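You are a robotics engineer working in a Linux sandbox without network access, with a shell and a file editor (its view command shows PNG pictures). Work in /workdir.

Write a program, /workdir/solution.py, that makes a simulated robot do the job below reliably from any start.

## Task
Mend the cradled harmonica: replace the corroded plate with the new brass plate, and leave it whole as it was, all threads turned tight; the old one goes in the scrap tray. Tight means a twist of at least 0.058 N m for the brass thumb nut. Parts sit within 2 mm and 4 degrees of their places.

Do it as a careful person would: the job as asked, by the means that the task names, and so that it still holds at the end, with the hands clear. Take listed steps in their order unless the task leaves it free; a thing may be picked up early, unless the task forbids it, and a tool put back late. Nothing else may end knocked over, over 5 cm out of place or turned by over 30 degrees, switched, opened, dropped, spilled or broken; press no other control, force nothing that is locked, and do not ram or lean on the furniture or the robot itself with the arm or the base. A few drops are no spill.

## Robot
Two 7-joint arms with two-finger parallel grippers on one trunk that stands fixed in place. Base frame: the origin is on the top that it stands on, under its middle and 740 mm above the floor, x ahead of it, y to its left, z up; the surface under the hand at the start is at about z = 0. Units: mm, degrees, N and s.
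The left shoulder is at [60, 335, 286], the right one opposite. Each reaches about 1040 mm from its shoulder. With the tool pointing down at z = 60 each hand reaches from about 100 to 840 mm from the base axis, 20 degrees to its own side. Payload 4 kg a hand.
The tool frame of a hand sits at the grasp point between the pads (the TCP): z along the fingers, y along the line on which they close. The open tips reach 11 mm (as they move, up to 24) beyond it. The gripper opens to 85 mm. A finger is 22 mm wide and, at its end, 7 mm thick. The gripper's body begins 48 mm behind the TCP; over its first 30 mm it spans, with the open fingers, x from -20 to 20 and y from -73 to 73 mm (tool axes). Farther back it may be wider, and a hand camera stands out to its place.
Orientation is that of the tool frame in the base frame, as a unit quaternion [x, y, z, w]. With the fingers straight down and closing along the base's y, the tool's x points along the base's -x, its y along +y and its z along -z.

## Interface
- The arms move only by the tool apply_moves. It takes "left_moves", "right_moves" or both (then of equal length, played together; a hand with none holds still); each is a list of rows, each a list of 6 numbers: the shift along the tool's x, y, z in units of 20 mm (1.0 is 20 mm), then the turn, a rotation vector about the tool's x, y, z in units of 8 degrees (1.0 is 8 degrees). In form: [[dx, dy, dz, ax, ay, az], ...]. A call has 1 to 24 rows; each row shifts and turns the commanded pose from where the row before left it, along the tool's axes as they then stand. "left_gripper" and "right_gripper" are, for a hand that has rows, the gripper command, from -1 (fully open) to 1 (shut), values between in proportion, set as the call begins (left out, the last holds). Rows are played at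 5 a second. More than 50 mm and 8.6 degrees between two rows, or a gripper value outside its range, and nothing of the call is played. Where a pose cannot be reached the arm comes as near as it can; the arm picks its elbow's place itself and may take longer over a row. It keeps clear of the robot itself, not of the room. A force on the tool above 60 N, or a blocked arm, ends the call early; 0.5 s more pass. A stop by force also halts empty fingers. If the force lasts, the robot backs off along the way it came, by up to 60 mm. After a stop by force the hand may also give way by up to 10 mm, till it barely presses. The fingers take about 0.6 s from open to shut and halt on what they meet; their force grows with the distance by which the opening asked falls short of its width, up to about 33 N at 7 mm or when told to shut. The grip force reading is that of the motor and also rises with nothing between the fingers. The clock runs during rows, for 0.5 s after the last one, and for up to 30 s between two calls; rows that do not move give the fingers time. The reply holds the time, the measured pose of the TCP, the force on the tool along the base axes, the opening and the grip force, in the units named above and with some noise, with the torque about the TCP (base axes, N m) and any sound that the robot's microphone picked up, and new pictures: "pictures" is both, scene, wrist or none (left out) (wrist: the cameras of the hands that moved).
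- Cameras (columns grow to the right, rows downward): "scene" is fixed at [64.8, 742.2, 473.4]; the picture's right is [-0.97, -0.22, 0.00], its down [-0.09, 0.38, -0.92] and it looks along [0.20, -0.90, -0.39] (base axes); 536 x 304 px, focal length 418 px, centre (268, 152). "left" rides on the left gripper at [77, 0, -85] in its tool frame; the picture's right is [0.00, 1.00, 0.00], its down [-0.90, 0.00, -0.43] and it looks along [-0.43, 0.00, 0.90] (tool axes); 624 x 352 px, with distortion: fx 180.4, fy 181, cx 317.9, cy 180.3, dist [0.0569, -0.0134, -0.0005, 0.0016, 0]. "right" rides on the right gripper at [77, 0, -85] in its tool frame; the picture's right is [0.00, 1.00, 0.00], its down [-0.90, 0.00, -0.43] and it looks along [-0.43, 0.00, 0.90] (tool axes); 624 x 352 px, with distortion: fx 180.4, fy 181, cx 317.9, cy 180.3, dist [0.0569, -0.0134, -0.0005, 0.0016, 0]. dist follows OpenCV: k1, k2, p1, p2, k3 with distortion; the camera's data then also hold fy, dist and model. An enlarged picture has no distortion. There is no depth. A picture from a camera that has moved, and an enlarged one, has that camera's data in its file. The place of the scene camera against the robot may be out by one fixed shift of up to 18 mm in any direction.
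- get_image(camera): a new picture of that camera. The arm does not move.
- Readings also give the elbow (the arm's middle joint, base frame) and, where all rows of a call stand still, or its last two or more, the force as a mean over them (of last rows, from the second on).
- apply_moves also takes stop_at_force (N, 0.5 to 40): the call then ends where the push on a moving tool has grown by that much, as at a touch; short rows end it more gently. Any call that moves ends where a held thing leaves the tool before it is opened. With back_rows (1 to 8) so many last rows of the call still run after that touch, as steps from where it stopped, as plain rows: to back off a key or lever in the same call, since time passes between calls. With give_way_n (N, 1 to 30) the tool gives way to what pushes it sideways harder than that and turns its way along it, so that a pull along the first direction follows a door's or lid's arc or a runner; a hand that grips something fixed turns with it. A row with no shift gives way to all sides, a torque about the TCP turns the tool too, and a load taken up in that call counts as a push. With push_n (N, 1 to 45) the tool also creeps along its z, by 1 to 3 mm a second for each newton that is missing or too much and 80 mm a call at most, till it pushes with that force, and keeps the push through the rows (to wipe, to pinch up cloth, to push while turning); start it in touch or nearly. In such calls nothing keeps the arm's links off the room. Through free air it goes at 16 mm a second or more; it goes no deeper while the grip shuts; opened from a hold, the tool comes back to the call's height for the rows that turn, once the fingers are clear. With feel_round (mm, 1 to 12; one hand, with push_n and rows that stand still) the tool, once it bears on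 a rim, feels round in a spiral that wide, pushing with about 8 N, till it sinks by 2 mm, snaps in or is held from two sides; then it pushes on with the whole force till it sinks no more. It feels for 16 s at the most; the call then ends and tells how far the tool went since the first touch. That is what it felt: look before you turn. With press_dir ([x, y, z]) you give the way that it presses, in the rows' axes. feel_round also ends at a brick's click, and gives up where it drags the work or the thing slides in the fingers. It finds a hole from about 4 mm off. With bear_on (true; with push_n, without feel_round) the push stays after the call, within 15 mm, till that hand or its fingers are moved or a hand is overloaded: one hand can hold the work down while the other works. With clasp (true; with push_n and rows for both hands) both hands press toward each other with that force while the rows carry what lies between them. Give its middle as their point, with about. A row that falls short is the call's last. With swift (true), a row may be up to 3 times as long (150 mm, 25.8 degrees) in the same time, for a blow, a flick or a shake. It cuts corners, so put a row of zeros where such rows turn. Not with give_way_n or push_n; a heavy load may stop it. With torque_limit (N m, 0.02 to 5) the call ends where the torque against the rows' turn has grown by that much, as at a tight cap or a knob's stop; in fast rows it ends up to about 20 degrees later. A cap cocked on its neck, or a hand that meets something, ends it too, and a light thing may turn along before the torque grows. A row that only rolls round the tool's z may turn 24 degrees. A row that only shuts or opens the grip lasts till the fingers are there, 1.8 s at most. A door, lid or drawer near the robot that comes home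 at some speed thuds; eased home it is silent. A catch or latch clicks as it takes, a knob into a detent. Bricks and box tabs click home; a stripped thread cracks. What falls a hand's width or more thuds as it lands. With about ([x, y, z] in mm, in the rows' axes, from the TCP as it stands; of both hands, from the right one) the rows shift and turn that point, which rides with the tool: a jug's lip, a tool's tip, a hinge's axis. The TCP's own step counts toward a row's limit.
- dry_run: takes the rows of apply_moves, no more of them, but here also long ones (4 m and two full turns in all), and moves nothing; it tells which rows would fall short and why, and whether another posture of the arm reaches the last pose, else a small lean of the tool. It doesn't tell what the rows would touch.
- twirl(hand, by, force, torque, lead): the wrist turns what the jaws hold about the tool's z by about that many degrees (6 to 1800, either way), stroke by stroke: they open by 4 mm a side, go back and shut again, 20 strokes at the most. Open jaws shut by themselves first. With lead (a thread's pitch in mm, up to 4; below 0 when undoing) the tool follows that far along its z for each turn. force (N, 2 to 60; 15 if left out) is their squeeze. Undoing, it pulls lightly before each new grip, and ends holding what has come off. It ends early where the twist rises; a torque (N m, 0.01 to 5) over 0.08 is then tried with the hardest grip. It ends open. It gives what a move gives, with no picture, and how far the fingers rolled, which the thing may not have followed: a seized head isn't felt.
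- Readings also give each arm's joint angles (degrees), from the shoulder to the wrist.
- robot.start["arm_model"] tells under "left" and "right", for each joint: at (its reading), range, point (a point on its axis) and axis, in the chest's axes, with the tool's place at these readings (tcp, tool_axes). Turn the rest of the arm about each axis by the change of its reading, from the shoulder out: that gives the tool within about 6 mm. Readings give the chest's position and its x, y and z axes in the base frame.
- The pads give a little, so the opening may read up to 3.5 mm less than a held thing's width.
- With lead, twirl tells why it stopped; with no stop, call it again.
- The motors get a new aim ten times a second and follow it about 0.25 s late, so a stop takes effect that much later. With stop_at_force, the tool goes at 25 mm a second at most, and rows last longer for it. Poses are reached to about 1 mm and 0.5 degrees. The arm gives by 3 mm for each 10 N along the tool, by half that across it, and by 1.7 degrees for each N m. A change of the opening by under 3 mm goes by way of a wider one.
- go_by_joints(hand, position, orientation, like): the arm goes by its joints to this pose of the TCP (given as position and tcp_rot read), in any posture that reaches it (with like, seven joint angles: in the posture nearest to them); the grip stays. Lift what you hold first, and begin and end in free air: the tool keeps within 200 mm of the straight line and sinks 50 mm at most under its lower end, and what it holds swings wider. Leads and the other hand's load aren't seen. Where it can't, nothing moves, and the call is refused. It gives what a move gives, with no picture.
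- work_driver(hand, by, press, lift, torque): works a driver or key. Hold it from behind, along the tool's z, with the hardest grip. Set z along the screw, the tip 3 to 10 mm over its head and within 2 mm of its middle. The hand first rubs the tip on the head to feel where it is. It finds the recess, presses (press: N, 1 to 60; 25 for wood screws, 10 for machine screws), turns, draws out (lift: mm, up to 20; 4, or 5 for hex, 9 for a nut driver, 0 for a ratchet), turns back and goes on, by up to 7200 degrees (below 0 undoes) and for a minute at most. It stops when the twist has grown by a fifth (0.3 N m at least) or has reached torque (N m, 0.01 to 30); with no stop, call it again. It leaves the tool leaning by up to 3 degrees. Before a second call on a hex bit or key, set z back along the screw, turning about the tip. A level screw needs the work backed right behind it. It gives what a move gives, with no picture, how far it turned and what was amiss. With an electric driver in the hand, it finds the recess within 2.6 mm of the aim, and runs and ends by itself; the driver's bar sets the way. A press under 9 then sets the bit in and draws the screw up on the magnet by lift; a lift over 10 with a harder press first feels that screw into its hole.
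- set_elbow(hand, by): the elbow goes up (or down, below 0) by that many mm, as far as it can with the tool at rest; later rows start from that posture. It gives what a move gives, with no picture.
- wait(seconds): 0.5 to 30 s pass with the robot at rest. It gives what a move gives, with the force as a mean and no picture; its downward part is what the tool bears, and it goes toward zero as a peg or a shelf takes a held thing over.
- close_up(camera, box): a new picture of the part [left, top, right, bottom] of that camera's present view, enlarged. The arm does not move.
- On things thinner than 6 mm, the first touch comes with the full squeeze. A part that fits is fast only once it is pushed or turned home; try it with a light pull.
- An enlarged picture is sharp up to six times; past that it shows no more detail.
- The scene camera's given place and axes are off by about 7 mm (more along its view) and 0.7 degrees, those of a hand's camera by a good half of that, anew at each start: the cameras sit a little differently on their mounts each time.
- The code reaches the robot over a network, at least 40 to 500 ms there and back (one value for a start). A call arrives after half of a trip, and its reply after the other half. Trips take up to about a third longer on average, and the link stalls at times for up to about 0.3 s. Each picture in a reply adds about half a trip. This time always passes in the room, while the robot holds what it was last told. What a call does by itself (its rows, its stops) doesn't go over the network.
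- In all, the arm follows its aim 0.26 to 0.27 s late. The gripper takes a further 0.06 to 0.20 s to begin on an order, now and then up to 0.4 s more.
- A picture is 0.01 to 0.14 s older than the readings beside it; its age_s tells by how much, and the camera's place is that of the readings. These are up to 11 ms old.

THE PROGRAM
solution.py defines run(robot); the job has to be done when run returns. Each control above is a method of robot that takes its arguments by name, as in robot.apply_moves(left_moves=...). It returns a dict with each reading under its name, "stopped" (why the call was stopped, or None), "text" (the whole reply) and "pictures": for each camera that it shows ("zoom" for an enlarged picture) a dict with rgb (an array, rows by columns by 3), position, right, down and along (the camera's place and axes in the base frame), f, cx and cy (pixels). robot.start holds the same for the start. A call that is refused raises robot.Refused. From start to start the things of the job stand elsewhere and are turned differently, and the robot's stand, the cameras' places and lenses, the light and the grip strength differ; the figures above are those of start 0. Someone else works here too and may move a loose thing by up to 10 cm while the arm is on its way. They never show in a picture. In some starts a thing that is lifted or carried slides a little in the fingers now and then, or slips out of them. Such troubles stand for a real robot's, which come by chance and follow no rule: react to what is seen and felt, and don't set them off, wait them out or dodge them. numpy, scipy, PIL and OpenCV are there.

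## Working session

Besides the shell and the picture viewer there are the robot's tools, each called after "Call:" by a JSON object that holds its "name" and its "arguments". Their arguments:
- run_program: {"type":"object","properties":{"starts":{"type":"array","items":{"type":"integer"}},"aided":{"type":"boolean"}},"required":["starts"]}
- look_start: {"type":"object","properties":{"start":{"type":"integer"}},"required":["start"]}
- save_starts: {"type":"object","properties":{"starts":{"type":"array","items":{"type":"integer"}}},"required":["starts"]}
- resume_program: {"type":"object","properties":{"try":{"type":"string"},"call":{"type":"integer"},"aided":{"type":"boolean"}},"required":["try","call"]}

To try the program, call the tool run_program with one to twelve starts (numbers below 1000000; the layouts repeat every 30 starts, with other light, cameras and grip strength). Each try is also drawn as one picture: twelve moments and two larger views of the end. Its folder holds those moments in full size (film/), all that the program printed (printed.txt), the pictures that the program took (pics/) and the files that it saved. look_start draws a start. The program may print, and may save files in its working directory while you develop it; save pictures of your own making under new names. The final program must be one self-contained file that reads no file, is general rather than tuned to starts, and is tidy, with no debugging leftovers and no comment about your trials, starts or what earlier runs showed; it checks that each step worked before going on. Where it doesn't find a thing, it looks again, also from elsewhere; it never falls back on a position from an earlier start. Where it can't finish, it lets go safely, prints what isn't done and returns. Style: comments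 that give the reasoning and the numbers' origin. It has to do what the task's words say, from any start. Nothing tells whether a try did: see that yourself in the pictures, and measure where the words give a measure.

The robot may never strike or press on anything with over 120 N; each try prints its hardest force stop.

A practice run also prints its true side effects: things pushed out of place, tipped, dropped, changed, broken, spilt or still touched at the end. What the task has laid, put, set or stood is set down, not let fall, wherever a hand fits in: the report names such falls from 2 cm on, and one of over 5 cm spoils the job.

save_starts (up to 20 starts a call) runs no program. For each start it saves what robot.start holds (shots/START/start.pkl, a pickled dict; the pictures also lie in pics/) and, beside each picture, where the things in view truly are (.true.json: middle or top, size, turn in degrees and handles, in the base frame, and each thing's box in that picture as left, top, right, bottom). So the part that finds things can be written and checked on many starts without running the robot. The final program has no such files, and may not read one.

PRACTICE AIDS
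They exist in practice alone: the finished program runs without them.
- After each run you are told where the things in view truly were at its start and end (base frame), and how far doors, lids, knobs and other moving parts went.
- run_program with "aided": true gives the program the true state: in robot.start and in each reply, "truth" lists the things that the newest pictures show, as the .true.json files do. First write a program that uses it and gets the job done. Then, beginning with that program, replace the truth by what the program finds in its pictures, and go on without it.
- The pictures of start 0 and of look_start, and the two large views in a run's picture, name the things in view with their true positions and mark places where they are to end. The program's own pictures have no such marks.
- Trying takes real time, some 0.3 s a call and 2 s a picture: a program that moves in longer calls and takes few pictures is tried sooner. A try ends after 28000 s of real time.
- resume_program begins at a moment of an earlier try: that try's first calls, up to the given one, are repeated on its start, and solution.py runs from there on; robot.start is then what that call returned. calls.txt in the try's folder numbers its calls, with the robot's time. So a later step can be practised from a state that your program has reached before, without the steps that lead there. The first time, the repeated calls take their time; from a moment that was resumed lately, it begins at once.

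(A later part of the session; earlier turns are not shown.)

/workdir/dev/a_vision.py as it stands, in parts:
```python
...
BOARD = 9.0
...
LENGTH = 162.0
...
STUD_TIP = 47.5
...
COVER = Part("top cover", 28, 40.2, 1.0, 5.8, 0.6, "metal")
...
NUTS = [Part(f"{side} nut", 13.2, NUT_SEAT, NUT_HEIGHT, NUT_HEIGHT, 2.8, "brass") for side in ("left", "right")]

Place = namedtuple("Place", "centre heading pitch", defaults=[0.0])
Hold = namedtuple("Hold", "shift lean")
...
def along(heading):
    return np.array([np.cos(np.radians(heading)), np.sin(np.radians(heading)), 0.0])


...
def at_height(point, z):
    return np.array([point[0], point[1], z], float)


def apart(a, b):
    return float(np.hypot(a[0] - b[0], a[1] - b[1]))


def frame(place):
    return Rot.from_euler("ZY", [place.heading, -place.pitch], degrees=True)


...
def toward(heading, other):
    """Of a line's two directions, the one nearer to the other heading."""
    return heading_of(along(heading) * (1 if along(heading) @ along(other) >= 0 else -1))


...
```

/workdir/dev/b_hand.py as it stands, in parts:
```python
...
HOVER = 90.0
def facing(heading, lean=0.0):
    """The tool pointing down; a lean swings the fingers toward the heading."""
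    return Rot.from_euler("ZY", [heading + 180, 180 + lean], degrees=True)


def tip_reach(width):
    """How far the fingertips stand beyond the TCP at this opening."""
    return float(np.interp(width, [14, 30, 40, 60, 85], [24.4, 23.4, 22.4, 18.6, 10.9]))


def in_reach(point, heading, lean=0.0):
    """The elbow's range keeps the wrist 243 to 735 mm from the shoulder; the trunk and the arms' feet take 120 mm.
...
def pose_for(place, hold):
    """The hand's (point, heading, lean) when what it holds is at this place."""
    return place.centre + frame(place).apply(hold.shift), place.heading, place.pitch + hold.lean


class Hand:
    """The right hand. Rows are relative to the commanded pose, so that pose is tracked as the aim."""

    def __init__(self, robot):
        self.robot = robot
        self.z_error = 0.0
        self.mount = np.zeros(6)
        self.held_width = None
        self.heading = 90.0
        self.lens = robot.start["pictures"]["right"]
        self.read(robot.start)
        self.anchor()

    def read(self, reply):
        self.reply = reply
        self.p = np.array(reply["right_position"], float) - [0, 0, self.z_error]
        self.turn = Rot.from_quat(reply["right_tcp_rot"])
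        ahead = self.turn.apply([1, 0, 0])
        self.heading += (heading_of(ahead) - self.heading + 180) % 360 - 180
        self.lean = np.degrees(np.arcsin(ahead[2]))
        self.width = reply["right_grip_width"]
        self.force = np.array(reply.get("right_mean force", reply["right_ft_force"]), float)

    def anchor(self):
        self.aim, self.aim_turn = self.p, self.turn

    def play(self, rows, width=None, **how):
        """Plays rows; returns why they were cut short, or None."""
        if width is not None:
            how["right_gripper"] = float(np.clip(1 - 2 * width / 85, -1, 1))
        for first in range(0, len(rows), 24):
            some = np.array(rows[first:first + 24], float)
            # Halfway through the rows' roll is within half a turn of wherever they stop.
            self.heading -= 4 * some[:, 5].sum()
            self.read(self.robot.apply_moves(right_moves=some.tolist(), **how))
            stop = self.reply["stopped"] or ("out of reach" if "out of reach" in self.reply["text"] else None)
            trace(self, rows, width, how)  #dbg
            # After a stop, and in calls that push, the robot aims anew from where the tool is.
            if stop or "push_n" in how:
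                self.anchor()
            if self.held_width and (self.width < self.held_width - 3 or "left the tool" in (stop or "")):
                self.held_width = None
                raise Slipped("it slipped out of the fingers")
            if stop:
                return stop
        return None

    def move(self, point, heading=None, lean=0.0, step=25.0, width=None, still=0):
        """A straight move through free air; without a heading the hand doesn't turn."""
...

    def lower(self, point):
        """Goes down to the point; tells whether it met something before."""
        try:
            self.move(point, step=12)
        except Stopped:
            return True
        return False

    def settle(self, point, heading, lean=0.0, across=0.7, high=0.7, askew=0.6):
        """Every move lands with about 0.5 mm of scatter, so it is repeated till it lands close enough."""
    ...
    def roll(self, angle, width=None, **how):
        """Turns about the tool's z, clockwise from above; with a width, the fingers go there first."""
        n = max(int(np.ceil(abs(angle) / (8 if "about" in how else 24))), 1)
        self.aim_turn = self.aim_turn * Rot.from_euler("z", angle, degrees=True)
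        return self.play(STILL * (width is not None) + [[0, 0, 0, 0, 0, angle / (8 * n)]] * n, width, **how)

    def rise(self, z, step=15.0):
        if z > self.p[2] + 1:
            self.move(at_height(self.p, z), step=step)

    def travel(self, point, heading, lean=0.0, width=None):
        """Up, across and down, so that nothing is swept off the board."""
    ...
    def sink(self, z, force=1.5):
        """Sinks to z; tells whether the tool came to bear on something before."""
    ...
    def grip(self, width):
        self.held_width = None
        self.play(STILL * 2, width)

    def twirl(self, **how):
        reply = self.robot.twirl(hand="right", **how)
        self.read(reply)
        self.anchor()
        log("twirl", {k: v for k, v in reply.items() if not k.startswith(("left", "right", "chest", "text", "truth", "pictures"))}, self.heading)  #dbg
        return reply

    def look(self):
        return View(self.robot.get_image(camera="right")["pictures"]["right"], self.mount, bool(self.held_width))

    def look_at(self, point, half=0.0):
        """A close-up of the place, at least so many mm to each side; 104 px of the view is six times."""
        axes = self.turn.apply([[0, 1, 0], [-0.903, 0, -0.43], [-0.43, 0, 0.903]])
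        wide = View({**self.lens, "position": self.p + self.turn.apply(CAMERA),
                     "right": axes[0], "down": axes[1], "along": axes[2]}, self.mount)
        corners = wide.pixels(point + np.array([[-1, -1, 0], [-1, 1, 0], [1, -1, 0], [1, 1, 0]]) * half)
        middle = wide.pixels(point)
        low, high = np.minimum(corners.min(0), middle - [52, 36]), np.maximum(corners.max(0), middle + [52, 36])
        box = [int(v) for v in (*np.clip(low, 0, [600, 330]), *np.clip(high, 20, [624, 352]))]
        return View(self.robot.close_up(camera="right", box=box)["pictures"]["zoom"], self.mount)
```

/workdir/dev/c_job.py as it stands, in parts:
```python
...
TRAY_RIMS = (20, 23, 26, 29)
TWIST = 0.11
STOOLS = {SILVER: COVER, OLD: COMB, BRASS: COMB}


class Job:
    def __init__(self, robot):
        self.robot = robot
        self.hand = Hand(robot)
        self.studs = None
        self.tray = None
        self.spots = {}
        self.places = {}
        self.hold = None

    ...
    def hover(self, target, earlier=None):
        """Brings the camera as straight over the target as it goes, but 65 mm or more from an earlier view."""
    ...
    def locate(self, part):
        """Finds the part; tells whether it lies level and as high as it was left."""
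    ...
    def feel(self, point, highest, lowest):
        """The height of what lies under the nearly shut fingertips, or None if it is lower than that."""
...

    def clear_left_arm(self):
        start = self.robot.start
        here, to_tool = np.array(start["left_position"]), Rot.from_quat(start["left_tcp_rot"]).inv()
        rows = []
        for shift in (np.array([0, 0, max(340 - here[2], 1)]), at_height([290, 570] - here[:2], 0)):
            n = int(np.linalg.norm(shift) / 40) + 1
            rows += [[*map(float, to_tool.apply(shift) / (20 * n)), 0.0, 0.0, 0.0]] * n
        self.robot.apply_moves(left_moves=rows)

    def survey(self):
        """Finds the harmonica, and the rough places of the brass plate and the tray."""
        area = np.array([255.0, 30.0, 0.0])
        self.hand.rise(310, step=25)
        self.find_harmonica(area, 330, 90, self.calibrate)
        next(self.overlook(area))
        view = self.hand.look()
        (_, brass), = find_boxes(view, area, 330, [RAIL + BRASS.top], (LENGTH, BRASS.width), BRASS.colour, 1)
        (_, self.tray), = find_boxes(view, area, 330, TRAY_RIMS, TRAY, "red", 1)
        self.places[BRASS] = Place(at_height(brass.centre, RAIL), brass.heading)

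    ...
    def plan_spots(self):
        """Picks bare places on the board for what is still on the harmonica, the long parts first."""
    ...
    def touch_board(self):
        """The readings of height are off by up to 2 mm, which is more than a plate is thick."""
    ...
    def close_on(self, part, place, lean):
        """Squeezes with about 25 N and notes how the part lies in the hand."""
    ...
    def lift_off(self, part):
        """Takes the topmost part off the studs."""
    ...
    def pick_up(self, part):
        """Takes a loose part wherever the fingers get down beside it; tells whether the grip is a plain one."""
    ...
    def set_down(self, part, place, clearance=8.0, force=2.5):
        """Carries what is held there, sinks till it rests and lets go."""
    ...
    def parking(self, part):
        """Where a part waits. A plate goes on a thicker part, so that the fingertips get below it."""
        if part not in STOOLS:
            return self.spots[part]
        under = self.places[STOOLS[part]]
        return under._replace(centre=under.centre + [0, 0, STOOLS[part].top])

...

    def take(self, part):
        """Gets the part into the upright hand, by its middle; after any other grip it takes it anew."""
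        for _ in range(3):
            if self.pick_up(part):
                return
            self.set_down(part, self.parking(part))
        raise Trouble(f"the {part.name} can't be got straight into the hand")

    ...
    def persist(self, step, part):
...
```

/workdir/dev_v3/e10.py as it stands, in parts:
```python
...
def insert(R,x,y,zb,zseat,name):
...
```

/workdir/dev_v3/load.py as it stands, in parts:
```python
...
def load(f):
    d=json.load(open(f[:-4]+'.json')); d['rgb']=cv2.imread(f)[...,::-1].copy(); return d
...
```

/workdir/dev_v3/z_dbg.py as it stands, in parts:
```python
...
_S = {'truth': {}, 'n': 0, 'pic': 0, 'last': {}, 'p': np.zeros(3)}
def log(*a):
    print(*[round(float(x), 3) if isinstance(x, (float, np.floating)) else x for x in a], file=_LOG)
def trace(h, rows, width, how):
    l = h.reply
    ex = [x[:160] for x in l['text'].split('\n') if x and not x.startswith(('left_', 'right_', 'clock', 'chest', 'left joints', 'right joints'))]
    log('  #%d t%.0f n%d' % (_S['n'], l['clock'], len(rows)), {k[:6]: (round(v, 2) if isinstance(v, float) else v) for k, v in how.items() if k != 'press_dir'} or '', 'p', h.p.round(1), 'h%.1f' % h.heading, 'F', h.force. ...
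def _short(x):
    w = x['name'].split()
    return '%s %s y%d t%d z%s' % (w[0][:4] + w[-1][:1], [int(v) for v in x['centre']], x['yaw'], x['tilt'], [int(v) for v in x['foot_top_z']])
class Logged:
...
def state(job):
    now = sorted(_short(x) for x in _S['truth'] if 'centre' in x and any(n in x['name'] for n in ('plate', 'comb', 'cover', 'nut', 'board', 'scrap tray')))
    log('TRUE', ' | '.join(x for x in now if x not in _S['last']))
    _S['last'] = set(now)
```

View /workdir/runs/028_start17/film.png

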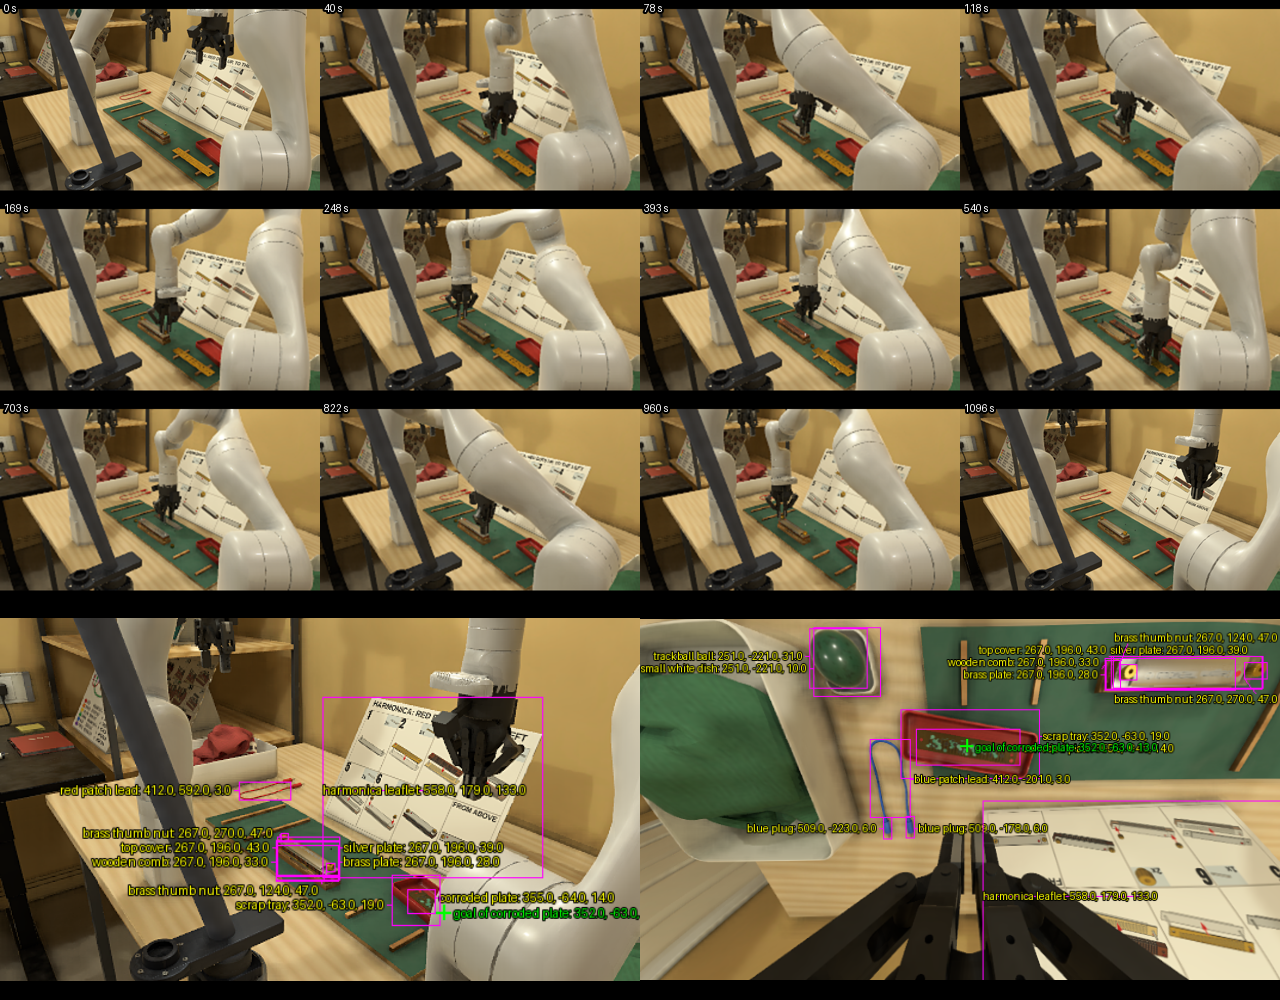

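```bash
cd /workdir && rm -rf dev_v4 && cp -r dev dev_v4 && grep -h "^measure" runs/02[78]_*/log.txt | awk '{n=$2" "$3; if($2=="comb") n="comb"; s=$0; sub(/.*dots \[/,"",s); sub(/\].*/,"",s); split(s,a," "); d=a[1]-a[2]; if(d<0)d=-d; if(!(n in mn)||d<mn[n])mn[n]=d; if(d>mx[n])mx[n]=d; c[n]++} END{for(k in mn) print k, c[k], mn[k], mx[k]}'; grep -h "^dots" runs/02[78]_*/log.txt | head -20
python3 - <<'E'
import re
p='/workdir/dev/b_hand.py'; s=open(p).read()
s=s.replace('''    """The right hand. Rows are relative to the commanded pose, so that pose is tracked as the aim."""

    def __init__(self, robot):
        self.robot = robot
''','''    """One hand. Rows are relative to the commanded pose, so that pose is tracked as the aim."""

    def __init__(self, robot, side):
        self.robot, self.side = robot, side
''')
s=s.replace('robot.start["pictures"]["right"]','robot.start["pictures"][side]')
s=s.replace('''        self.reply = reply
        self.p = np.array(reply["right_position"], float) - [0, 0, self.z_error]
        self.turn = Rot.from_quat(reply["right_tcp_rot"])
''','''        self.reply = reply
        own = {key[len(self.side) + 1:]: value for key, value in reply.items() if key.startswith(self.side)}
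        self.p = np.array(own["position"], float) - [0, 0, self.z_error]
        self.turn = Rot.from_quat(own["tcp_rot"])
''')
s=s.replace('reply["right_grip_width"]','own["grip_width"]')
s=s.replace('reply.get("right_mean force", reply["right_ft_force"])','own.get("mean force", own["ft_force"])')
s=s.replace('how["right_gripper"]','how[f"{self.side}_gripper"]')
s=s.replace('self.robot.apply_moves(right_moves=some.tolist(), **how)','self.robot.apply_moves(**{f"{self.side}_moves": some.tolist()}, **how)')
s=s.replace('twirl(hand="right"','twirl(hand=self.side')
s=s.replace('get_image(camera="right")["pictures"]["right"]','get_image(camera=self.side)["pictures"][self.side]')
s=s.replace('close_up(camera="right"','close_up(camera=self.side')
open(p,'w').write(s)

p='/workdir/dev/z_dbg.py'; s=open(p).read()
s=s.replace("l['right_torque']","l[h.side+'_torque']").replace("l['right_grasp_force']","l[h.side+'_grasp_force']").replace("l['right_joint angles']","l[h.side+'_joint angles']").replace("'p', h.p.round(1)","'p' if h.side=='right' else 'LEFT', h.p.round(1)")
open(p,'w').write(s)

p='/workdir/dev/a_vision.py'; s=open(p).read()
s=s.replace('namedtuple("Place", "centre heading pitch", defaults=[0.0])','namedtuple("Place", "centre heading pitch tipped", defaults=[0.0, False])')
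open(p,'w').write(s)

p='/workdir/dev/c_job.py'; s=open(p).read()
s=s.replace('self.hand = Hand(robot)\n','self.hand, self.left = Hand(robot, "right"), Hand(robot, "left")\n')
a=s.index('    def clear_left_arm'); b=s.index('    def survey')
s=s[:a]+'''    def clear_left_arm(self):
        self.left.rise(LEFT_REST[2], step=40)
        self.left.move(LEFT_REST, step=40)

'''+s[b:]
s=s.replace('TWIST = 0.11\n','TWIST = 0.11\nLEFT_REST = np.array([290.0, 570.0, 340.0])\n')
a=s.index('    def take(self, part)')
s=s[:a]+'''    def tip(self, nut):
        """Gives the held nut a quarter turn: it is taken anew leaning one way and put down leaning the other."""
        hand = self.hand
        back, ahead = (Hold([0, 0, 6.6] - facing(0, lean).apply([-6.5, 0, 20]), lean) for lean in (50, -35))
        benches = [Place(at_height(self.middle + [85, -y, 0], BOARD), 90) for y in (0, 30, 60)]
        bench = next((at for at in benches if in_reach(*pose_for(at, ahead))), benches[-1])
        self.set_down(nut, bench)
        point, heading, lean = pose_for(bench, back)
        hand.rise(HOVER)
        hand.travel(point + [0, 0, 20], heading, lean, nut.width + 6)
        hand.settle(point + [0, 0, 20], heading, lean, high=2.5)
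        hand.sink(point[2] - 3)
        log("tip grip", hand.p - point)  #dbg
        self.close_on(nut, bench, lean)
        self.hold = ahead
        self.set_down(nut, bench, 14)

    def turn_over(self, part):
        """The left hand takes the held part by its end, rolls half a turn and gives it back."""
        hand, left = self.hand, self.left
        meeting = Place(np.array([270.0, 50.0, 160.0]), 90, 20)
        axis, up = frame(meeting).apply([[1, 0, 0], [0, 0, 1]])
        end = meeting.centre + up * part.top / 2 + axis * (LENGTH / 2 - 5)
        point, heading, lean = pose_for(meeting, self.hold)
        left.move(end + axis * 120 + [0, 0, 60], heading, lean - 90, width=part.width + 20)
        left.move(end + axis * 45, heading, lean - 90, still=1)
        hand.travel(point, heading, lean)
        left.move(end, heading, lean - 90, step=10, still=1)
        left.grip(part.width - 7)
        hand.grip(part.width + 20)
        hand.move(point + up * 45, heading, lean)
        left.roll(180)
        state(self)  #dbg
        self.hold = Hold(np.array([0, 0, tip_reach(part.width) - 7]), 0.0)
        hand.move(*pose_for(meeting, self.hold), step=10, still=1)
        self.close_on(part, meeting, 0.0)
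        left.grip(part.width + 20)
        left.move(end + axis * 120 + [0, 0, 60])
        self.set_down(part, self.parking(part), 16)
        left.move(LEFT_REST, -90, step=40)

    def rake(self, part):
        """Draws whatever lies against the cradle's flank away from it with the fingertips."""
        hand, across = self.hand, along(self.heading + 90)
        offset = self.places[part].centre - self.middle
        outward = across * np.sign(across @ offset)
        point = self.middle + 29 * outward + along(self.heading) * (along(self.heading) @ offset)
        height = self.feel(point, STUD_TIP, BOARD + 0.9)
        if height is not None:
            hand.move(at_height(point, height + 2 + tip_reach(4)))
            hand.play([np.r_[hand.turn.inv().apply(outward) * 1.1 / 20, 0, 0, 0]] * 24, push_n=4)
            hand.rise(HOVER)

'''+s[a:]
open(p,'w').write(s)
E
cat > dev/x6.py <<'E'

import json, os, pickle
from PIL import Image
def truth_of(job, key):
    job.hand.look()
    return [x for x in _S['truth'] if key in x['name'] and 'centre' in x]
def keep(view, name, t):
    pickle.dump((view, t), open(name + '.pkl', 'wb')) if False else None
    pickle.dump(({k: v for k, v in view.picture.items()}, _S['mount'], t), open(name + '.pkl', 'wb'))
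def run(robot):
    robot = Logged(robot)
    job = Job(robot); hand = job.hand
    job.clear_left_arm(); job.survey(); job.touch_board()
    _S['mount'] = hand.mount
    nut = NUTS[1]
    job.persist(job.unscrew, nut)
    try:
        for k in range(5):
            job.hover(job.places[nut].centre)
            t = min(truth_of(job, 'nut'), key=lambda x: apart(x['centre'], job.places[nut].centre))
            print(k, _short(t), job.places[nut].centre)
            c = at_height(t['centre'], 20)
            job.hover(c); v = hand.look_at(c, 28); keep(v, f'nut{k}a', t)
            job.hover(c, v); v = hand.look_at(c, 28); keep(v, f'nut{k}b', t)
            if k == 4: break
            job.locate = lambda part: True
            job.places[nut] = Place(at_height(t['centre'], BOARD), 90)
            job.pick_up(nut)
            job.tip(nut)
            hand.rise(HOVER)
        del job.locate
        job.persist(job.unscrew, NUTS[0])
        job.plan_spots()
        job.lift_off(COVER)
        for k in range(2):
            job.turn_over(COVER)
            hand.rise(HOVER)
            job.locate(COVER)
            t, = truth_of(job, 'top cover')
            print(k, _short(t), job.places[COVER])
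            job.places[COVER] = Place(at_height(t['centre'], BOARD), toward(t['yaw'], 90))
            job.locate = lambda part: True
            job.pick_up(COVER)
            del job.locate
    except Trouble as t:
        print('FAILED', t)
E
./build.sh dev/x6.py
```

```text
comb 24 0.44 0.52
silver plate 19 0.59 0.89
brass plate 29 0.22 0.69
top cover 19 0.58 0.91
built
```

Call:
{"name": "run_program", "arguments": {"starts": [30], "aided": true}}

```text
start 30: the program ran to its end; ended at 626 s after 335 calls; force stops 0; side effects: harp lid is still touched; gig tub is still touched; gig tee is still touched; picture: runs/031_start30/film.png
truly, at the start (base frame, mm): brass plate middle [212.0, -120.0, 18.0], turned -90.0 degrees; wooden comb middle [217.0, 95.0, 33.0], turned -90.0 degrees; silver plate middle [217.0, 95.0, 39.0], turned -90.0 degrees; top cover middle [217.0, 95.0, 43.0], turned -90.0 degrees; brass thumb nut middle [217.0, 168.0, 47.0], turned -90.0 degrees; brass thumb nut middle [217.0, 22.0, 47.0], turned -90.0 degrees; corroded plate middle [217.0, 95.0, 28.0], turned -90.0 degrees; harp scrap top [317.0, -115.0, 13.0], turned -90.0 degrees; scrap tray middle [317.0, -115.0, 19.0], turned -90.0 degrees; harmonica leaflet middle [505.0, 90.0, 133.0], turned -97.0 degrees; blue plug middle [459.0, -278.0, 6.0], turned -90.0 degrees; blue patch lead middle [362.0, -301.0, 3.0]; blue plug middle [459.0, -324.0, 6.0], turned -90.0 degrees; trackball ball middle [214.0, -299.0, 31.0], turned 101.0 degrees; small white dish middle [214.0, -299.0, 10.0], turned -79.0 degrees; repair board middle [262.0, 95.0, 13.0], turned -90.0 degrees
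truly, at the end (base frame, mm): brass plate middle [212.0, -120.0, 18.0], turned -90.0 degrees; wooden comb middle [217.0, 95.0, 34.0], turned -90.0 degrees; silver plate middle [217.0, 95.0, 39.0], turned -90.0 degrees; top cover middle [216.0, 95.0, 55.0], turned -90.0 degrees; brass thumb nut middle [216.0, 214.0, 15.0], turned 157.0 degrees; brass thumb nut middle [302.0, 96.0, 15.0], turned 157.0 degrees; corroded plate middle [217.0, 95.0, 28.0], turned -90.0 degrees; harp scrap top [317.0, -115.0, 13.0], turned -90.0 degrees; lower cover middle [217.0, 95.0, 34.0], turned -90.0 degrees; repair board middle [262.0, 95.0, 13.0], turned -90.0 degrees; scrap tray middle [317.0, -115.0, 19.0], turned -90.0 degrees; harmonica leaflet middle [505.0, 90.0, 133.0], turned -97.0 degrees; trackball ball middle [214.0, -299.0, 31.0], turned 101.0 degrees; red patch lead middle [362.0, 492.0, 3.0]; small white dish middle [214.0, -299.0, 10.0], turned -79.0 degrees; red plug middle [459.0, 468.0, 6.0], turned -90.0 degrees
0 brasn [215, -17, 15] y157 t0 z[9, 20] [216.25 -17.66   9.  ]
1 brasn [301, 94, 15] y180 t90 z[6, 25] [301.34  95.03   9.  ]
2 brasn [301, 96, 15] y-158 t180 z[9, 20] [301.34  95.03   9.  ]
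3 brasn [302, 95, 15] y-180 t90 z[6, 25] [301.34  95.03   9.  ]
4 brasn [302, 96, 15] y157 t0 z[9, 20] [301.34  95.03   9.  ]
FAILED a move was stopped (stopped in row 21 (left hand): the arm was blocked (upper arm on something outside); the commanded pose is now the measured one)
```

```bash
cd /workdir && grep -E "tip grip|set down|grasp" runs/031_start30/log.txt | cut -c1-150; grep LEFT runs/031_start30/log.txt | cut -c1-330; grep -H "^measure brass" runs/02[78]_*/log.txt | sed 's/.*runs.//; s/.log.txt.*dots/ /' | tr '\n' ';'
```

```text
set down right nut 0.3
grasp right nut 12.7 shift [-0.4  0.3 25.9] lean 0
set down right nut -0.5
tip grip [ 0.36  0.52 -0.64]
grasp right nut 13.0 shift [-10.73  -0.26  23.9 ] lean 50.0
set down right nut 7.045
grasp right nut 13.0 shift [-0.   0.2 27.2] lean 0
set down right nut 0.0
tip grip [ 0.46 -0.28 -0.24]
grasp right nut 12.9 shift [-11.63  -0.16  24.4 ] lean 50.0
set down right nut 6.945
grasp right nut 12.8 shift [-0.1  0.3 26.4] lean 0
set down right nut 0.0
tip grip [-0.54 -0.08 -0.24]
grasp right nut 12.9 shift [-11.33   0.44  24.3 ] lean 50.0
set down right nut 7.045
grasp right nut 12.8 shift [ 0.   0.  26.7] lean 0
set down right nut 0.2
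tip grip [-0.34 -0.18 -0.34]
grasp right nut 12.6 shift [-11.23   1.24  24.4 ] lean 50.0
set down right nut 7.145
set down left nut 0.5
grasp top cover 28.1 shift [ 0.3  -0.07 24.  ] lean 0.0
  #1 t3 n8  LEFT [292.5 571.1 339.5] h180.0 F [0.4 0.3 0. ] T [0.02, 0.0, 0.0] w 85.4 g 0.0 J [74, -46, 64, 98, 42, 102, 171] 
  #335 t626 n21 {'left_g': -0.13} LEFT [272.3 235.7 293.5] h86.1 F [-0.3 -0.8  0.4] T [0.0, 0.0, -0.02] w 48.6 g 0.0 J [128, -114, 10, 133, 44, 91, 175] ['the left upper arm leant on something, up to 62 N', 'hardest press of base, trunk or arm so far: 60 N', 'stops so far: 1', 'stopped in row 21 (left hand): the arm was blocked 
027_start12  [0.95 0.29];027_start14  [0.94 0.3 ];027_start2  [0.92 0.28];027_start5  [0.97 0.32];027_start5  [0.9  0.31];028_start1  [0.84 0.26];028_start13  [0.87 0.19];028_start16  [0.99 0.3 ];028_start17  [0.96 0.31];028_start18  [0.91 0.26];028_start27  [0.9  0.27];028_start27  [0.77 0.42];028_start27  [0.78 0.49];028_start27  [0.79 0.51];028_start27  [0.76 0.51];028_start27  [0.77 0.52];028_start27  [0.74 0.52];028_start27  [0.79 0.51];028_start27  [0.8  0.52];028_start27  [0.74 0.51];028_start27  [0.87 0.41];028_start27  [0.88 0.35];028_start27  [0.85 0.45];028_start27  [0.86 0.36];028_start27  [0.87 0.44];028_start29  [0.99 0.36];028_start3  [0.95 0.35];028_start6  [0.91 0.29];028_start8  [1.   0.31];
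```

View /workdir/runs/031_start30/film.png

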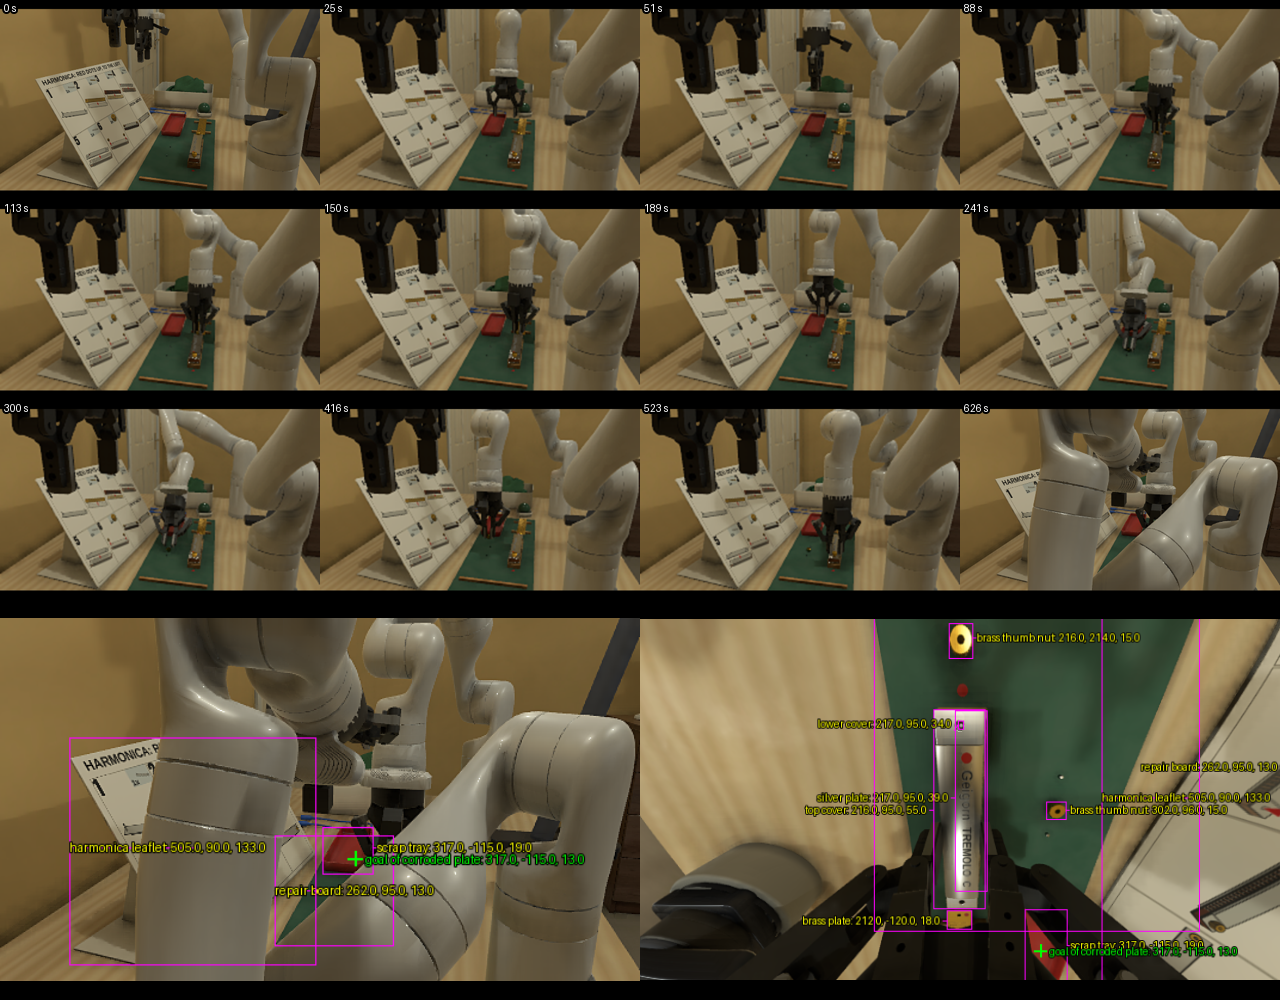

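```bash
cd /workdir && cat > /tmp/ik.py <<'E'
import pickle, numpy as np
from scipy.spatial.transform import Rotation as Rot
from scipy.optimize import least_squares
np.set_printoptions(precision=0,suppress=True)
s=pickle.load(open('shots/0/start.pkl','rb'))
def facing(h,l=0): return Rot.from_euler("ZY",[h+180,180+l],degrees=True)
def fk(side,q):
    m=s['arm_model'][side]; P=np.array(m['point']); A=np.array(m['axis']); t=np.array(m['tcp']); R=Rot.from_matrix(np.array(m['tool_axes']).T)
    el=P[3].copy()
    for i in range(6,-1,-1):
        r=Rot.from_rotvec(A[i]*np.radians(q[i]-m['at'][i])); t=P[i]+r.apply(t-P[i]); R=r*R
        if i<3: el=P[i]+r.apply(el-P[i])
    return t+[0,0,286],R,el+[0,0,286]
def ik(side,p,R,q0):
    f=lambda q:np.r_[fk(side,q)[0]-p,(fk(side,q)[1].inv()*R).as_rotvec()*300,0.05*q[2]]
    r=least_squares(f,q0); return r.x,fk(side,r.x)[2],np.abs(r.fun[:6]).max()
if __name__=='__main__':
    for k in range(30): print(k,np.array(pickle.load(open(f'shots/{k}/start.pkl','rb'))['left_joint angles']),end='; ')
    print()
    for p,h in (((290,570,340),360),((330,570,300),360),((330,570,340),330)):
        print('rest',p,h,*ik('left',np.array(p),facing(h),np.array([-45,10,0,90,0,80,40.])))
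    for m in ((320,80,160),(340,60,160)):
        axis=np.array([0,np.cos(np.radians(20)),np.sin(np.radians(20))])
        for back in (0,60,150):
            for h,l,j7 in ((270,70,90),(90,-70,-90)):
                print(m,back,h,*ik('left',np.array(m)+axis*(76+back),facing(h,l),np.array([-20,30,0,130,60,70,j7*1.])))
E
python3 /tmp/ik.py
```

```text
0 [  3.   1.  -8.  95.   0.  83. 169.]; 1 [-41.  30. -87.  98.  30.  81. 129.]; 2 [ -6.  17. -39.  90.  11.  77. 146.]; 3 [-19.  24. -38.  84.  15.  77. 160.]; 4 [  35.   32.   60.   84.  -28.   80. -154.]; 5 [ 11.  24. -30.  83.  12.  76. 138.]; 6 [-13.  14. -41.  96.  10.  73. 150.]; 7 [122. -42.  78.  96.  41.  93. 134.]; 8 [  28.   22.   52.   85.  -18.   81. -155.]; 9 [-37.  25. -66.  86.  23.  83. 151.]; 10 [-50.  32. -96. 101.  32.  84. 129.]; 11 [-25.   8. -46.  90.   6.  84. 159.]; 12 [  5.  23. -35.  85.  13.  77. 139.]; 13 [ -8.  12. -36.  85.   7.  85. 152.]; 14 [  -3.    4.   16.   99.   -1.   77. -160.]; 15 [126. -34.  77. 102.  33.  87. 127.]; 16 [   6.   18.   34.   89.  -10.   76. -150.]; 17 [   7.   28.   43.   76.  -19.   83. -144.]; 18 [  36.   23.   78.   84.  -22.   91. -139.]; 19 [-45.  32. -77.  83.  31.  88. 150.]; 20 [-45.  35. -79.  98.  36.  78. 139.]; 21 [-43.  34. -98.  93.  34.  92. 125.]; 22 [-34.  39. -75.  84.  38.  85. 139.]; 23 [-23.  21. -42.  92.  15.  73. 158.]; 24 [-36.  27. -65.  89.  24.  80. 149.]; 25 [-14.  14. -41.  96.   9.  74. 151.]; 26 [ -48.   34. -100.   96.   33.   91.  126.]; 27 [-36.  33. -70.  93.  32.  77. 141.]; 28 [  -1.   29.   39.   75.  -18.   82. -142.]; 29 [-41.  32. -92.  95.  32.  87. 127.]; 
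rest (290, 570, 340) 360 [-46.   3.  -0.  97.  -0.  80.  46.] [ 72. 350. 706.] 2.2737367544323206e-13
rest (330, 570, 300) 360 [-42.   8.   0.  99.  -0.  73.  42.] [102. 375. 702.] 1.7053025658242404e-13
rest (330, 570, 340) 330 [-42.   7.   0.  93.   0.  80.  72.] [ 95. 368. 704.] 1.1368683772161603e-13
(320, 80, 160) 0 270 [-24.  40.  -0. 138. -66.  71. 178.] [308. 444. 606.] 1.456335052552049e-10
(320, 80, 160) 0 90 [-24.  40.   0. 138. -66.  71.  -2.] [308. 444. 606.] 1.982081165863292e-10
(320, 80, 160) 60 270 [-33.  37.   0. 133. -54.  76. 171.] [269. 473. 622.] 6.494804694057166e-13
(320, 80, 160) 60 90 [-33.  37.  -0. 133. -54.  76.  -9.] [269. 473. 622.] 3.4638958368304884e-12
(320, 80, 160) 150 270 [-44.  35.  -0. 122. -42.  87. 164.] [227. 501. 632.] 1.9895196601282805e-13
(320, 80, 160) 150 90 [-44.  35.   0. 122. -42.  87. -16.] [227. 501. 632.] 1.7053025658242404e-13
(340, 60, 160) 0 270 [-18.  41.   0. 136. -70.  71. 176.] [318. 422. 606.] 2.1879031919525005e-10
(340, 60, 160) 0 90 [-18.  41.   0. 136. -70.  71.  -4.] [318. 422. 606.] 2.2430413082474843e-10
(340, 60, 160) 60 270 [-28.  37.   0. 131. -59.  76. 170.] [282. 455. 621.] 4.888534022029489e-12
(340, 60, 160) 60 90 [-28.  37.  -0. 131. -59.  76. -10.] [282. 455. 621.] 3.0127011996228248e-12
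(340, 60, 160) 150 270 [-40.  35.   0. 122. -46.  86. 162.] [240. 488. 632.] 1.6653345369377346e-13
(340, 60, 160) 150 90 [-40.  35.   0. 122. -46.  86. -18.] [240. 488. 632.] 1.998401444325282e-13
```

```bash
cd /workdir && python3 - <<'E'
import sys; sys.path.insert(0,'/tmp')
from ik import *
axis=np.array([0,np.cos(np.radians(20)),np.sin(np.radians(20))])
for j3 in (-30,-15,15,30):
  for back in (0,120):
    p=np.array((320,80,160))+axis*(76+back); R=facing(90,-70)
    f=lambda q:np.r_[fk('left',q)[0]-p,(fk('left',q)[1].inv()*R).as_rotvec()*300,q[2]-j3]
    r=least_squares(f,np.array([-24,40,j3,138,-66,71,0.])); print(j3,back,r.x,fk('left',r.x)[2])
E
python3 - <<'E'
p='/workdir/dev/c_job.py'; s=open(p).read()
s=s.replace('''        self.left.move(LEFT_REST, step=40)

''','''        self.left.move(LEFT_REST, self.left.heading + self.left.reply["left_joint angles"][6] / 2, step=40)

''')
a=s.index('    def turn_over'); b=s.index('    def rake')
s=s[:a]+'''    def turn_over(self, part):
        """The left hand takes the held part by its end, rolls half a turn and gives it back."""
        hand, left = self.hand, self.left
        axis, up = frame(MEETING).apply([[1, 0, 0], [0, 0, 1]])
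        end = MEETING.centre + up * part.top / 2 + axis * (LENGTH / 2 - 5)
        point, heading, lean = pose_for(MEETING, self.hold)
        left.swing(end + axis * 120, heading, lean - 90, LEFT_POSTURE)
        hand.travel(point, heading, lean)
        left.move(end, heading, lean - 90, step=12, width=part.width + 20, still=1)
        left.grip(part.width - 7)
        hand.grip(part.width + 20)
        hand.move(point + up * 45, heading, lean)
        left.roll(180)
        state(self)  #dbg
        hand.move(*pose_for(MEETING, Hold(np.array([0, 0, tip_reach(part.width) - 7]), 0.0)), step=10, still=1)
        self.close_on(part, MEETING, 0.0)
        left.grip(part.width + 20)
        left.move(end + axis * 120)
        self.set_down(part, self.parking(part), 16)
        left.roll(-90)
        left.move(LEFT_REST + [0, 0, 0], 360, step=40)

'''+s[b:]
s=s.replace('LEFT_REST = np.array([290.0, 570.0, 340.0])\n','LEFT_REST = np.array([290.0, 570.0, 340.0])\nMEETING = Place(np.array([320.0, 80.0, 160.0]), 90, 20)\nLEFT_POSTURE = [-55, 35, -15, 126, -40, 90, -25]\n')
s=s.replace('''        left.roll(-90)
        left.move(LEFT_REST + [0, 0, 0], 360, step=40)
''','''        left.swing(LEFT_REST, 0, 0, [-46, 3, 0, 97, 0, 80, 46])
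''')
open(p,'w').write(s)
p='/workdir/dev/b_hand.py'; s=open(p).read()
s=s.replace('''    def lower(self, point):''','''    def swing(self, point, heading, lean, posture):
        """Goes there by the joints, into the posture nearest to the given one."""
        self.read(self.robot.go_by_joints(hand=self.side, position=point.tolist(),
                                          orientation=facing(heading, lean).as_quat().tolist(), like=posture))
        self.anchor()
        trace(self, [], None, {})  #dbg

    def lower(self, point):''')
open(p,'w').write(s)
E
cat > dev/x7.py <<'E'

def run(robot):
    robot = Logged(robot)
    job = Job(robot); hand, left = job.hand, job.left
    job.clear_left_arm()
    print(left.reply['left_joint angles'], left.reply['left_elbow'])
    hand.rise(310, step=25)
    hand.travel(np.array([217, 95, 150.]), 90, width=28)
    job.hold = Hold(np.array([0, 0, 24.]), 0.0)
    job.close_on = lambda *a: print('meet', left.reply['left_joint angles'], left.reply['left_elbow'], left.p, left.heading, left.lean)
    job.set_down = lambda *a: hand.travel(np.array([327, 95, 90.]), 90)
    job.spots[COVER] = None
    job.turn_over(COVER)
    print(left.reply['left_joint angles'])
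E
./build.sh dev/x7.py
```

```text
-30 0 [-46.  46. -30. 137. -60.  52. -12.] [264. 547. 583.]
-30 120 [-63.  40. -30. 125. -38.  70. -28.] [176. 569. 612.]
-15 0 [-35.  42. -15. 137. -64.  62.  -6.] [287. 494. 600.]
-15 120 [-52.  36. -15. 126. -43.  77. -21.] [208. 529. 626.]
15 0 [-12.  41.  15. 138. -67.  80.   2.] [330. 395. 603.]
15 120 [-30.  35.  15. 126. -48.  89.  -8.] [270. 458. 628.]
30 0 [ -2.  43.  30. 139. -67.  89.   6.] [352. 345. 589.]
30 120 [-19.  38.  30. 127. -49.  96.  -2.] [303. 422. 617.]
built
```

Call:
{"name": "run_program", "arguments": {"starts": [30,37,44], "aided": true}}

```text
start 30: the program ran to its end; ended at 42 s after 16 calls; force stops 0; side effects: none; picture: runs/032_start30/film.png
truly, at the start (base frame, mm): brass plate middle [212.0, -120.0, 18.0], turned -90.0 degrees; wooden comb middle [217.0, 95.0, 33.0], turned -90.0 degrees; silver plate middle [217.0, 95.0, 39.0], turned -90.0 degrees; top cover middle [217.0, 95.0, 43.0], turned -90.0 degrees; brass thumb nut middle [217.0, 168.0, 47.0], turned -90.0 degrees; brass thumb nut middle [217.0, 22.0, 47.0], turned -90.0 degrees; corroded plate middle [217.0, 95.0, 28.0], turned -90.0 degrees; harp scrap top [317.0, -115.0, 13.0], turned -90.0 degrees; scrap tray middle [317.0, -115.0, 19.0], turned -90.0 degrees; harmonica leaflet middle [505.0, 90.0, 133.0], turned -97.0 degrees; blue plug middle [459.0, -278.0, 6.0], turned -90.0 degrees; blue patch lead middle [362.0, -301.0, 3.0]; blue plug middle [459.0, -324.0, 6.0], turned -90.0 degrees; trackball ball middle [214.0, -299.0, 31.0], turned 101.0 degrees; small white dish middle [214.0, -299.0, 10.0], turned -79.0 degrees; repair board middle [262.0, 95.0, 13.0], turned -90.0 degrees
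truly, at the end (base frame, mm): brass plate middle [212.0, -120.0, 18.0], turned -90.0 degrees; wooden comb middle [217.0, 95.0, 33.0], turned -90.0 degrees; silver plate middle [217.0, 95.0, 39.0], turned -90.0 degrees; top cover middle [217.0, 95.0, 43.0], turned -90.0 degrees; brass thumb nut middle [217.0, 168.0, 47.0], turned -90.0 degrees; brass thumb nut middle [217.0, 22.0, 47.0], turned -90.0 degrees; corroded plate middle [217.0, 95.0, 28.0], turned -90.0 degrees; harp scrap top [317.0, -115.0, 13.0], turned -90.0 degrees; repair board middle [262.0, 95.0, 13.0], turned -90.0 degrees; lower cover middle [217.0, 95.0, 34.0], turned -90.0 degrees; harmonica leaflet middle [505.0, 90.0, 133.0], turned -97.0 degrees; scrap tray middle [317.0, -115.0, 19.0], turned -90.0 degrees; red t-shirt middle [347.0, 683.0, 48.0]; white tub middle [325.0, 675.0, 43.0], turned -90.0 degrees; red patch lead middle [362.0, 492.0, 3.0]; red plug middle [459.0, 514.0, 6.0], turned -90.0 degrees
[62.8, -27.0, 79.7, 98.6, 26.5, 87.0, 120.1] [-14.6, 500.0, 662.3]
meet [-68.8, 76.1, -75.9, 135.9, 4.4, 23.5, 94.6] [196.3, 713.6, 393.2] [320.4 150.7 189. ] -91.45634422917273 70.2975124022321
[-48.0, 3.3, -1.8, 97.1, 0.3, 79.8, 46.1]

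start 37: the program ran to its end; ended at 44 s after 16 calls; force stops 0; side effects: none; picture: runs/032_start37/film.png
truly, at the start (base frame, mm): brass plate middle [212.0, -120.0, 18.0], turned -90.0 degrees; wooden comb middle [217.0, 95.0, 33.0], turned -90.0 degrees; silver plate middle [217.0, 95.0, 39.0], turned -90.0 degrees; top cover middle [217.0, 95.0, 43.0], turned -90.0 degrees; brass thumb nut middle [217.0, 168.0, 47.0], turned -90.0 degrees; brass thumb nut middle [217.0, 22.0, 47.0], turned -90.0 degrees; corroded plate middle [217.0, 95.0, 28.0], turned -90.0 degrees; harp scrap top [317.0, -115.0, 13.0], turned -90.0 degrees; harmonica leaflet middle [497.0, -13.0, 133.0], turned -91.0 degrees; scrap tray middle [317.0, -115.0, 19.0], turned -90.0 degrees; blue plug middle [459.0, -278.0, 6.0], turned -90.0 degrees; repair board middle [262.0, 95.0, 13.0], turned -90.0 degrees; lower cover middle [217.0, 95.0, 34.0], turned -90.0 degrees; blue plug middle [459.0, -324.0, 6.0], turned -90.0 degrees; blue patch lead middle [362.0, -301.0, 3.0]; red plug middle [459.0, 468.0, 6.0], turned -90.0 degrees
truly, at the end (base frame, mm): brass plate middle [212.0, -120.0, 18.0], turned -90.0 degrees; wooden comb middle [217.0, 95.0, 33.0], turned -90.0 degrees; silver plate middle [217.0, 95.0, 39.0], turned -90.0 degrees; top cover middle [217.0, 95.0, 43.0], turned -90.0 degrees; brass thumb nut middle [217.0, 168.0, 47.0], turned -90.0 degrees; brass thumb nut middle [217.0, 22.0, 47.0], turned -90.0 degrees; corroded plate middle [217.0, 95.0, 28.0], turned -90.0 degrees; harp scrap top [317.0, -115.0, 13.0], turned -90.0 degrees; repair board middle [262.0, 95.0, 13.0], turned -90.0 degrees; lower cover middle [217.0, 95.0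, 34.0], turned -90.0 degrees; harmonica leaflet middle [497.0, -13.0, 133.0], turned -91.0 degrees; scrap tray middle [317.0, -115.0, 19.0], turned -90.0 degrees; red t-shirt middle [347.0, 683.0, 48.0]; white tub middle [325.0, 675.0, 43.0], turned -90.0 degrees; red patch lead middle [362.0, 492.0, 3.0]; red plug middle [459.0, 514.0, 6.0], turned -90.0 degrees
[-49.0, 3.4, -2.9, 96.5, 0.2, 80.1, 150.1] [73.3, 353.3, 704.4]
meet [-68.9, 75.5, -75.9, 136.5, 3.8, 22.6, 94.4] [194.2, 709.4, 397.1] [320.  150.3 189.8] -89.74758623524716 70.01054297549436
[-47.5, 3.2, -1.2, 97.1, 0.1, 79.8, 46.3]

start 44: the program ran to its end; ended at 34 s after 15 calls; force stops 0; side effects: none; picture: runs/032_start44/film.png
truly, at the start (base frame, mm): brass plate middle [212.0, -20.0, 18.0], turned -90.0 degrees; wooden comb middle [217.0, 195.0, 33.0], turned -90.0 degrees; silver plate middle [217.0, 195.0, 39.0], turned -90.0 degrees; top cover middle [217.0, 195.0, 43.0], turned -90.0 degrees; brass thumb nut middle [217.0, 268.0, 47.0], turned -90.0 degrees; brass thumb nut middle [217.0, 122.0, 47.0], turned -90.0 degrees; corroded plate middle [217.0, 195.0, 28.0], turned -90.0 degrees; harp scrap top [135.0, -2.0, 10.0], turned 81.0 degrees; harmonica leaflet middle [500.0, 192.0, 133.0], turned -92.0 degrees; red plug middle [459.0, 569.0, 6.0], turned -90.0 degrees; red plug middle [459.0, 614.0, 6.0], turned -90.0 degrees; red patch lead middle [362.0, 592.0, 3.0]; blue plug middle [459.0, -178.0, 6.0], turned -90.0 degrees; blue patch lead middle [362.0, -201.0, 3.0]; repair board middle [262.0, 195.0, 13.0], turned -90.0 degrees; trackball ball middle [238.0, -213.0, 31.0], turned 76.0 degrees
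truly, at the end (base frame, mm): brass plate middle [212.0, -20.0, 18.0], turned -90.0 degrees; wooden comb middle [217.0, 195.0, 33.0], turned -90.0 degrees; silver plate middle [217.0, 195.0, 39.0], turned -90.0 degrees; top cover middle [217.0, 195.0, 43.0], turned -90.0 degrees; brass thumb nut middle [217.0, 122.0, 47.0], turned -90.0 degrees; corroded plate middle [217.0, 195.0, 28.0], turned -90.0 degrees; harp scrap top [135.0, -2.0, 10.0], turned 81.0 degrees; repair board middle [262.0, 195.0, 13.0], turned -90.0 degrees; lower cover middle [217.0, 195.0, 34.0], turned -90.0 degrees; harmonica leaflet middle [500.0, 192.0, 133.0], turned -92.0 degrees; scrap tray middle [134.0, -2.0, 16.0], turned 81.0 degrees; blue patch lead middle [362.0, -201.0, 3.0]; keypad board middle [290.0, 195.0, -199.0], turned -90.0 degrees; blue plug middle [459.0, -178.0, 6.0], turned -90.0 degrees; red patch lead middle [362.0, 592.0, 3.0]; blue plug middle [459.0, -223.0, 6.0], turned -90.0 degrees
[-16.9, 2.6, 31.2, 98.1, -1.3, 79.7, -59.1] [78.8, 340.0, 706.7]
meet [-68.9, 75.6, -76.0, 136.0, 4.5, 23.3, 94.0] [195.2, 711.8, 395.5] [320.6 151.3 189. ] -90.5797984354051 69.89702691845174
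[-49.6, 3.2, -3.4, 97.2, 0.3, 79.5, 46.3]
```

```bash
cd /workdir && python3 - <<'E'
import pickle, numpy as np
from PIL import Image
ims=[]
for v in 'ab':
    row=[]
    for k in range(5):
        pic,mount,t=pickle.load(open(f'runs/031_start30/nut{k}{v}.pkl','rb'))
        im=Image.fromarray(np.asarray(pic['rgb'],np.uint8)); w,h=im.size
        row.append(np.array(im.crop((w//2-90,h//2-90,w//2+90,h//2+90)).resize((250,250),Image.BICUBIC)))
    ims.append(np.hstack(row))
Image.fromarray(np.vstack(ims)).save('/tmp/m.png')
E
grep -n -B6 "dots \[0.74 0.52\]" runs/028_start27/log.txt | cut -c1-170; grep -c . runs/028_start27/calls.txt; grep -E "SETBACK|JUMP" runs/028_start27/log.txt | cut -c1-170
```

```text
532-  #391 t732 n8  p [166.8  -0.1  87.9] h90.1 F [ 0.2  0.3 -0.5] T [0.0, 0.01, -0.01] w 35.4 g 0.0 J [58, 27, -18, 122, 15, 32, 2] 
533-  #392 close_up [270, 41, 374, 128]
534-hole score 0.98 at [168.12  79.07  10.96] from [167.97  78.92  10.96]
535-  #393 t735 n4  p [239.    2.2  89.3] h90.1 F [-0.6 -0.3  0.1] T [-0.03, -0.01, 0.01] w 35.4 g 0.0 J [47, 29, -18, 116, 16, 35, 12] 
536-  #394 close_up [177, 46, 281, 130]
537-hole score 0.97 at [166.28  78.98   6.96] from [168.27  79.18  -5.04]
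538:measure brass plate [182.83   7.52  12.5 ] 101.72 -2.598 span 145.961 dots [0.74 0.52]
906
JUMP brass plate [212.0, -120.0, 54.0] -> brasp [182, 8, 14] y-78 t3 z[9, 19] call 276 hand [215.2  10.2  71.2]
SETBACK install brass plate it slipped out of the fingers
SETBACK install brass plate the brass plate can't be got straight into the hand
```

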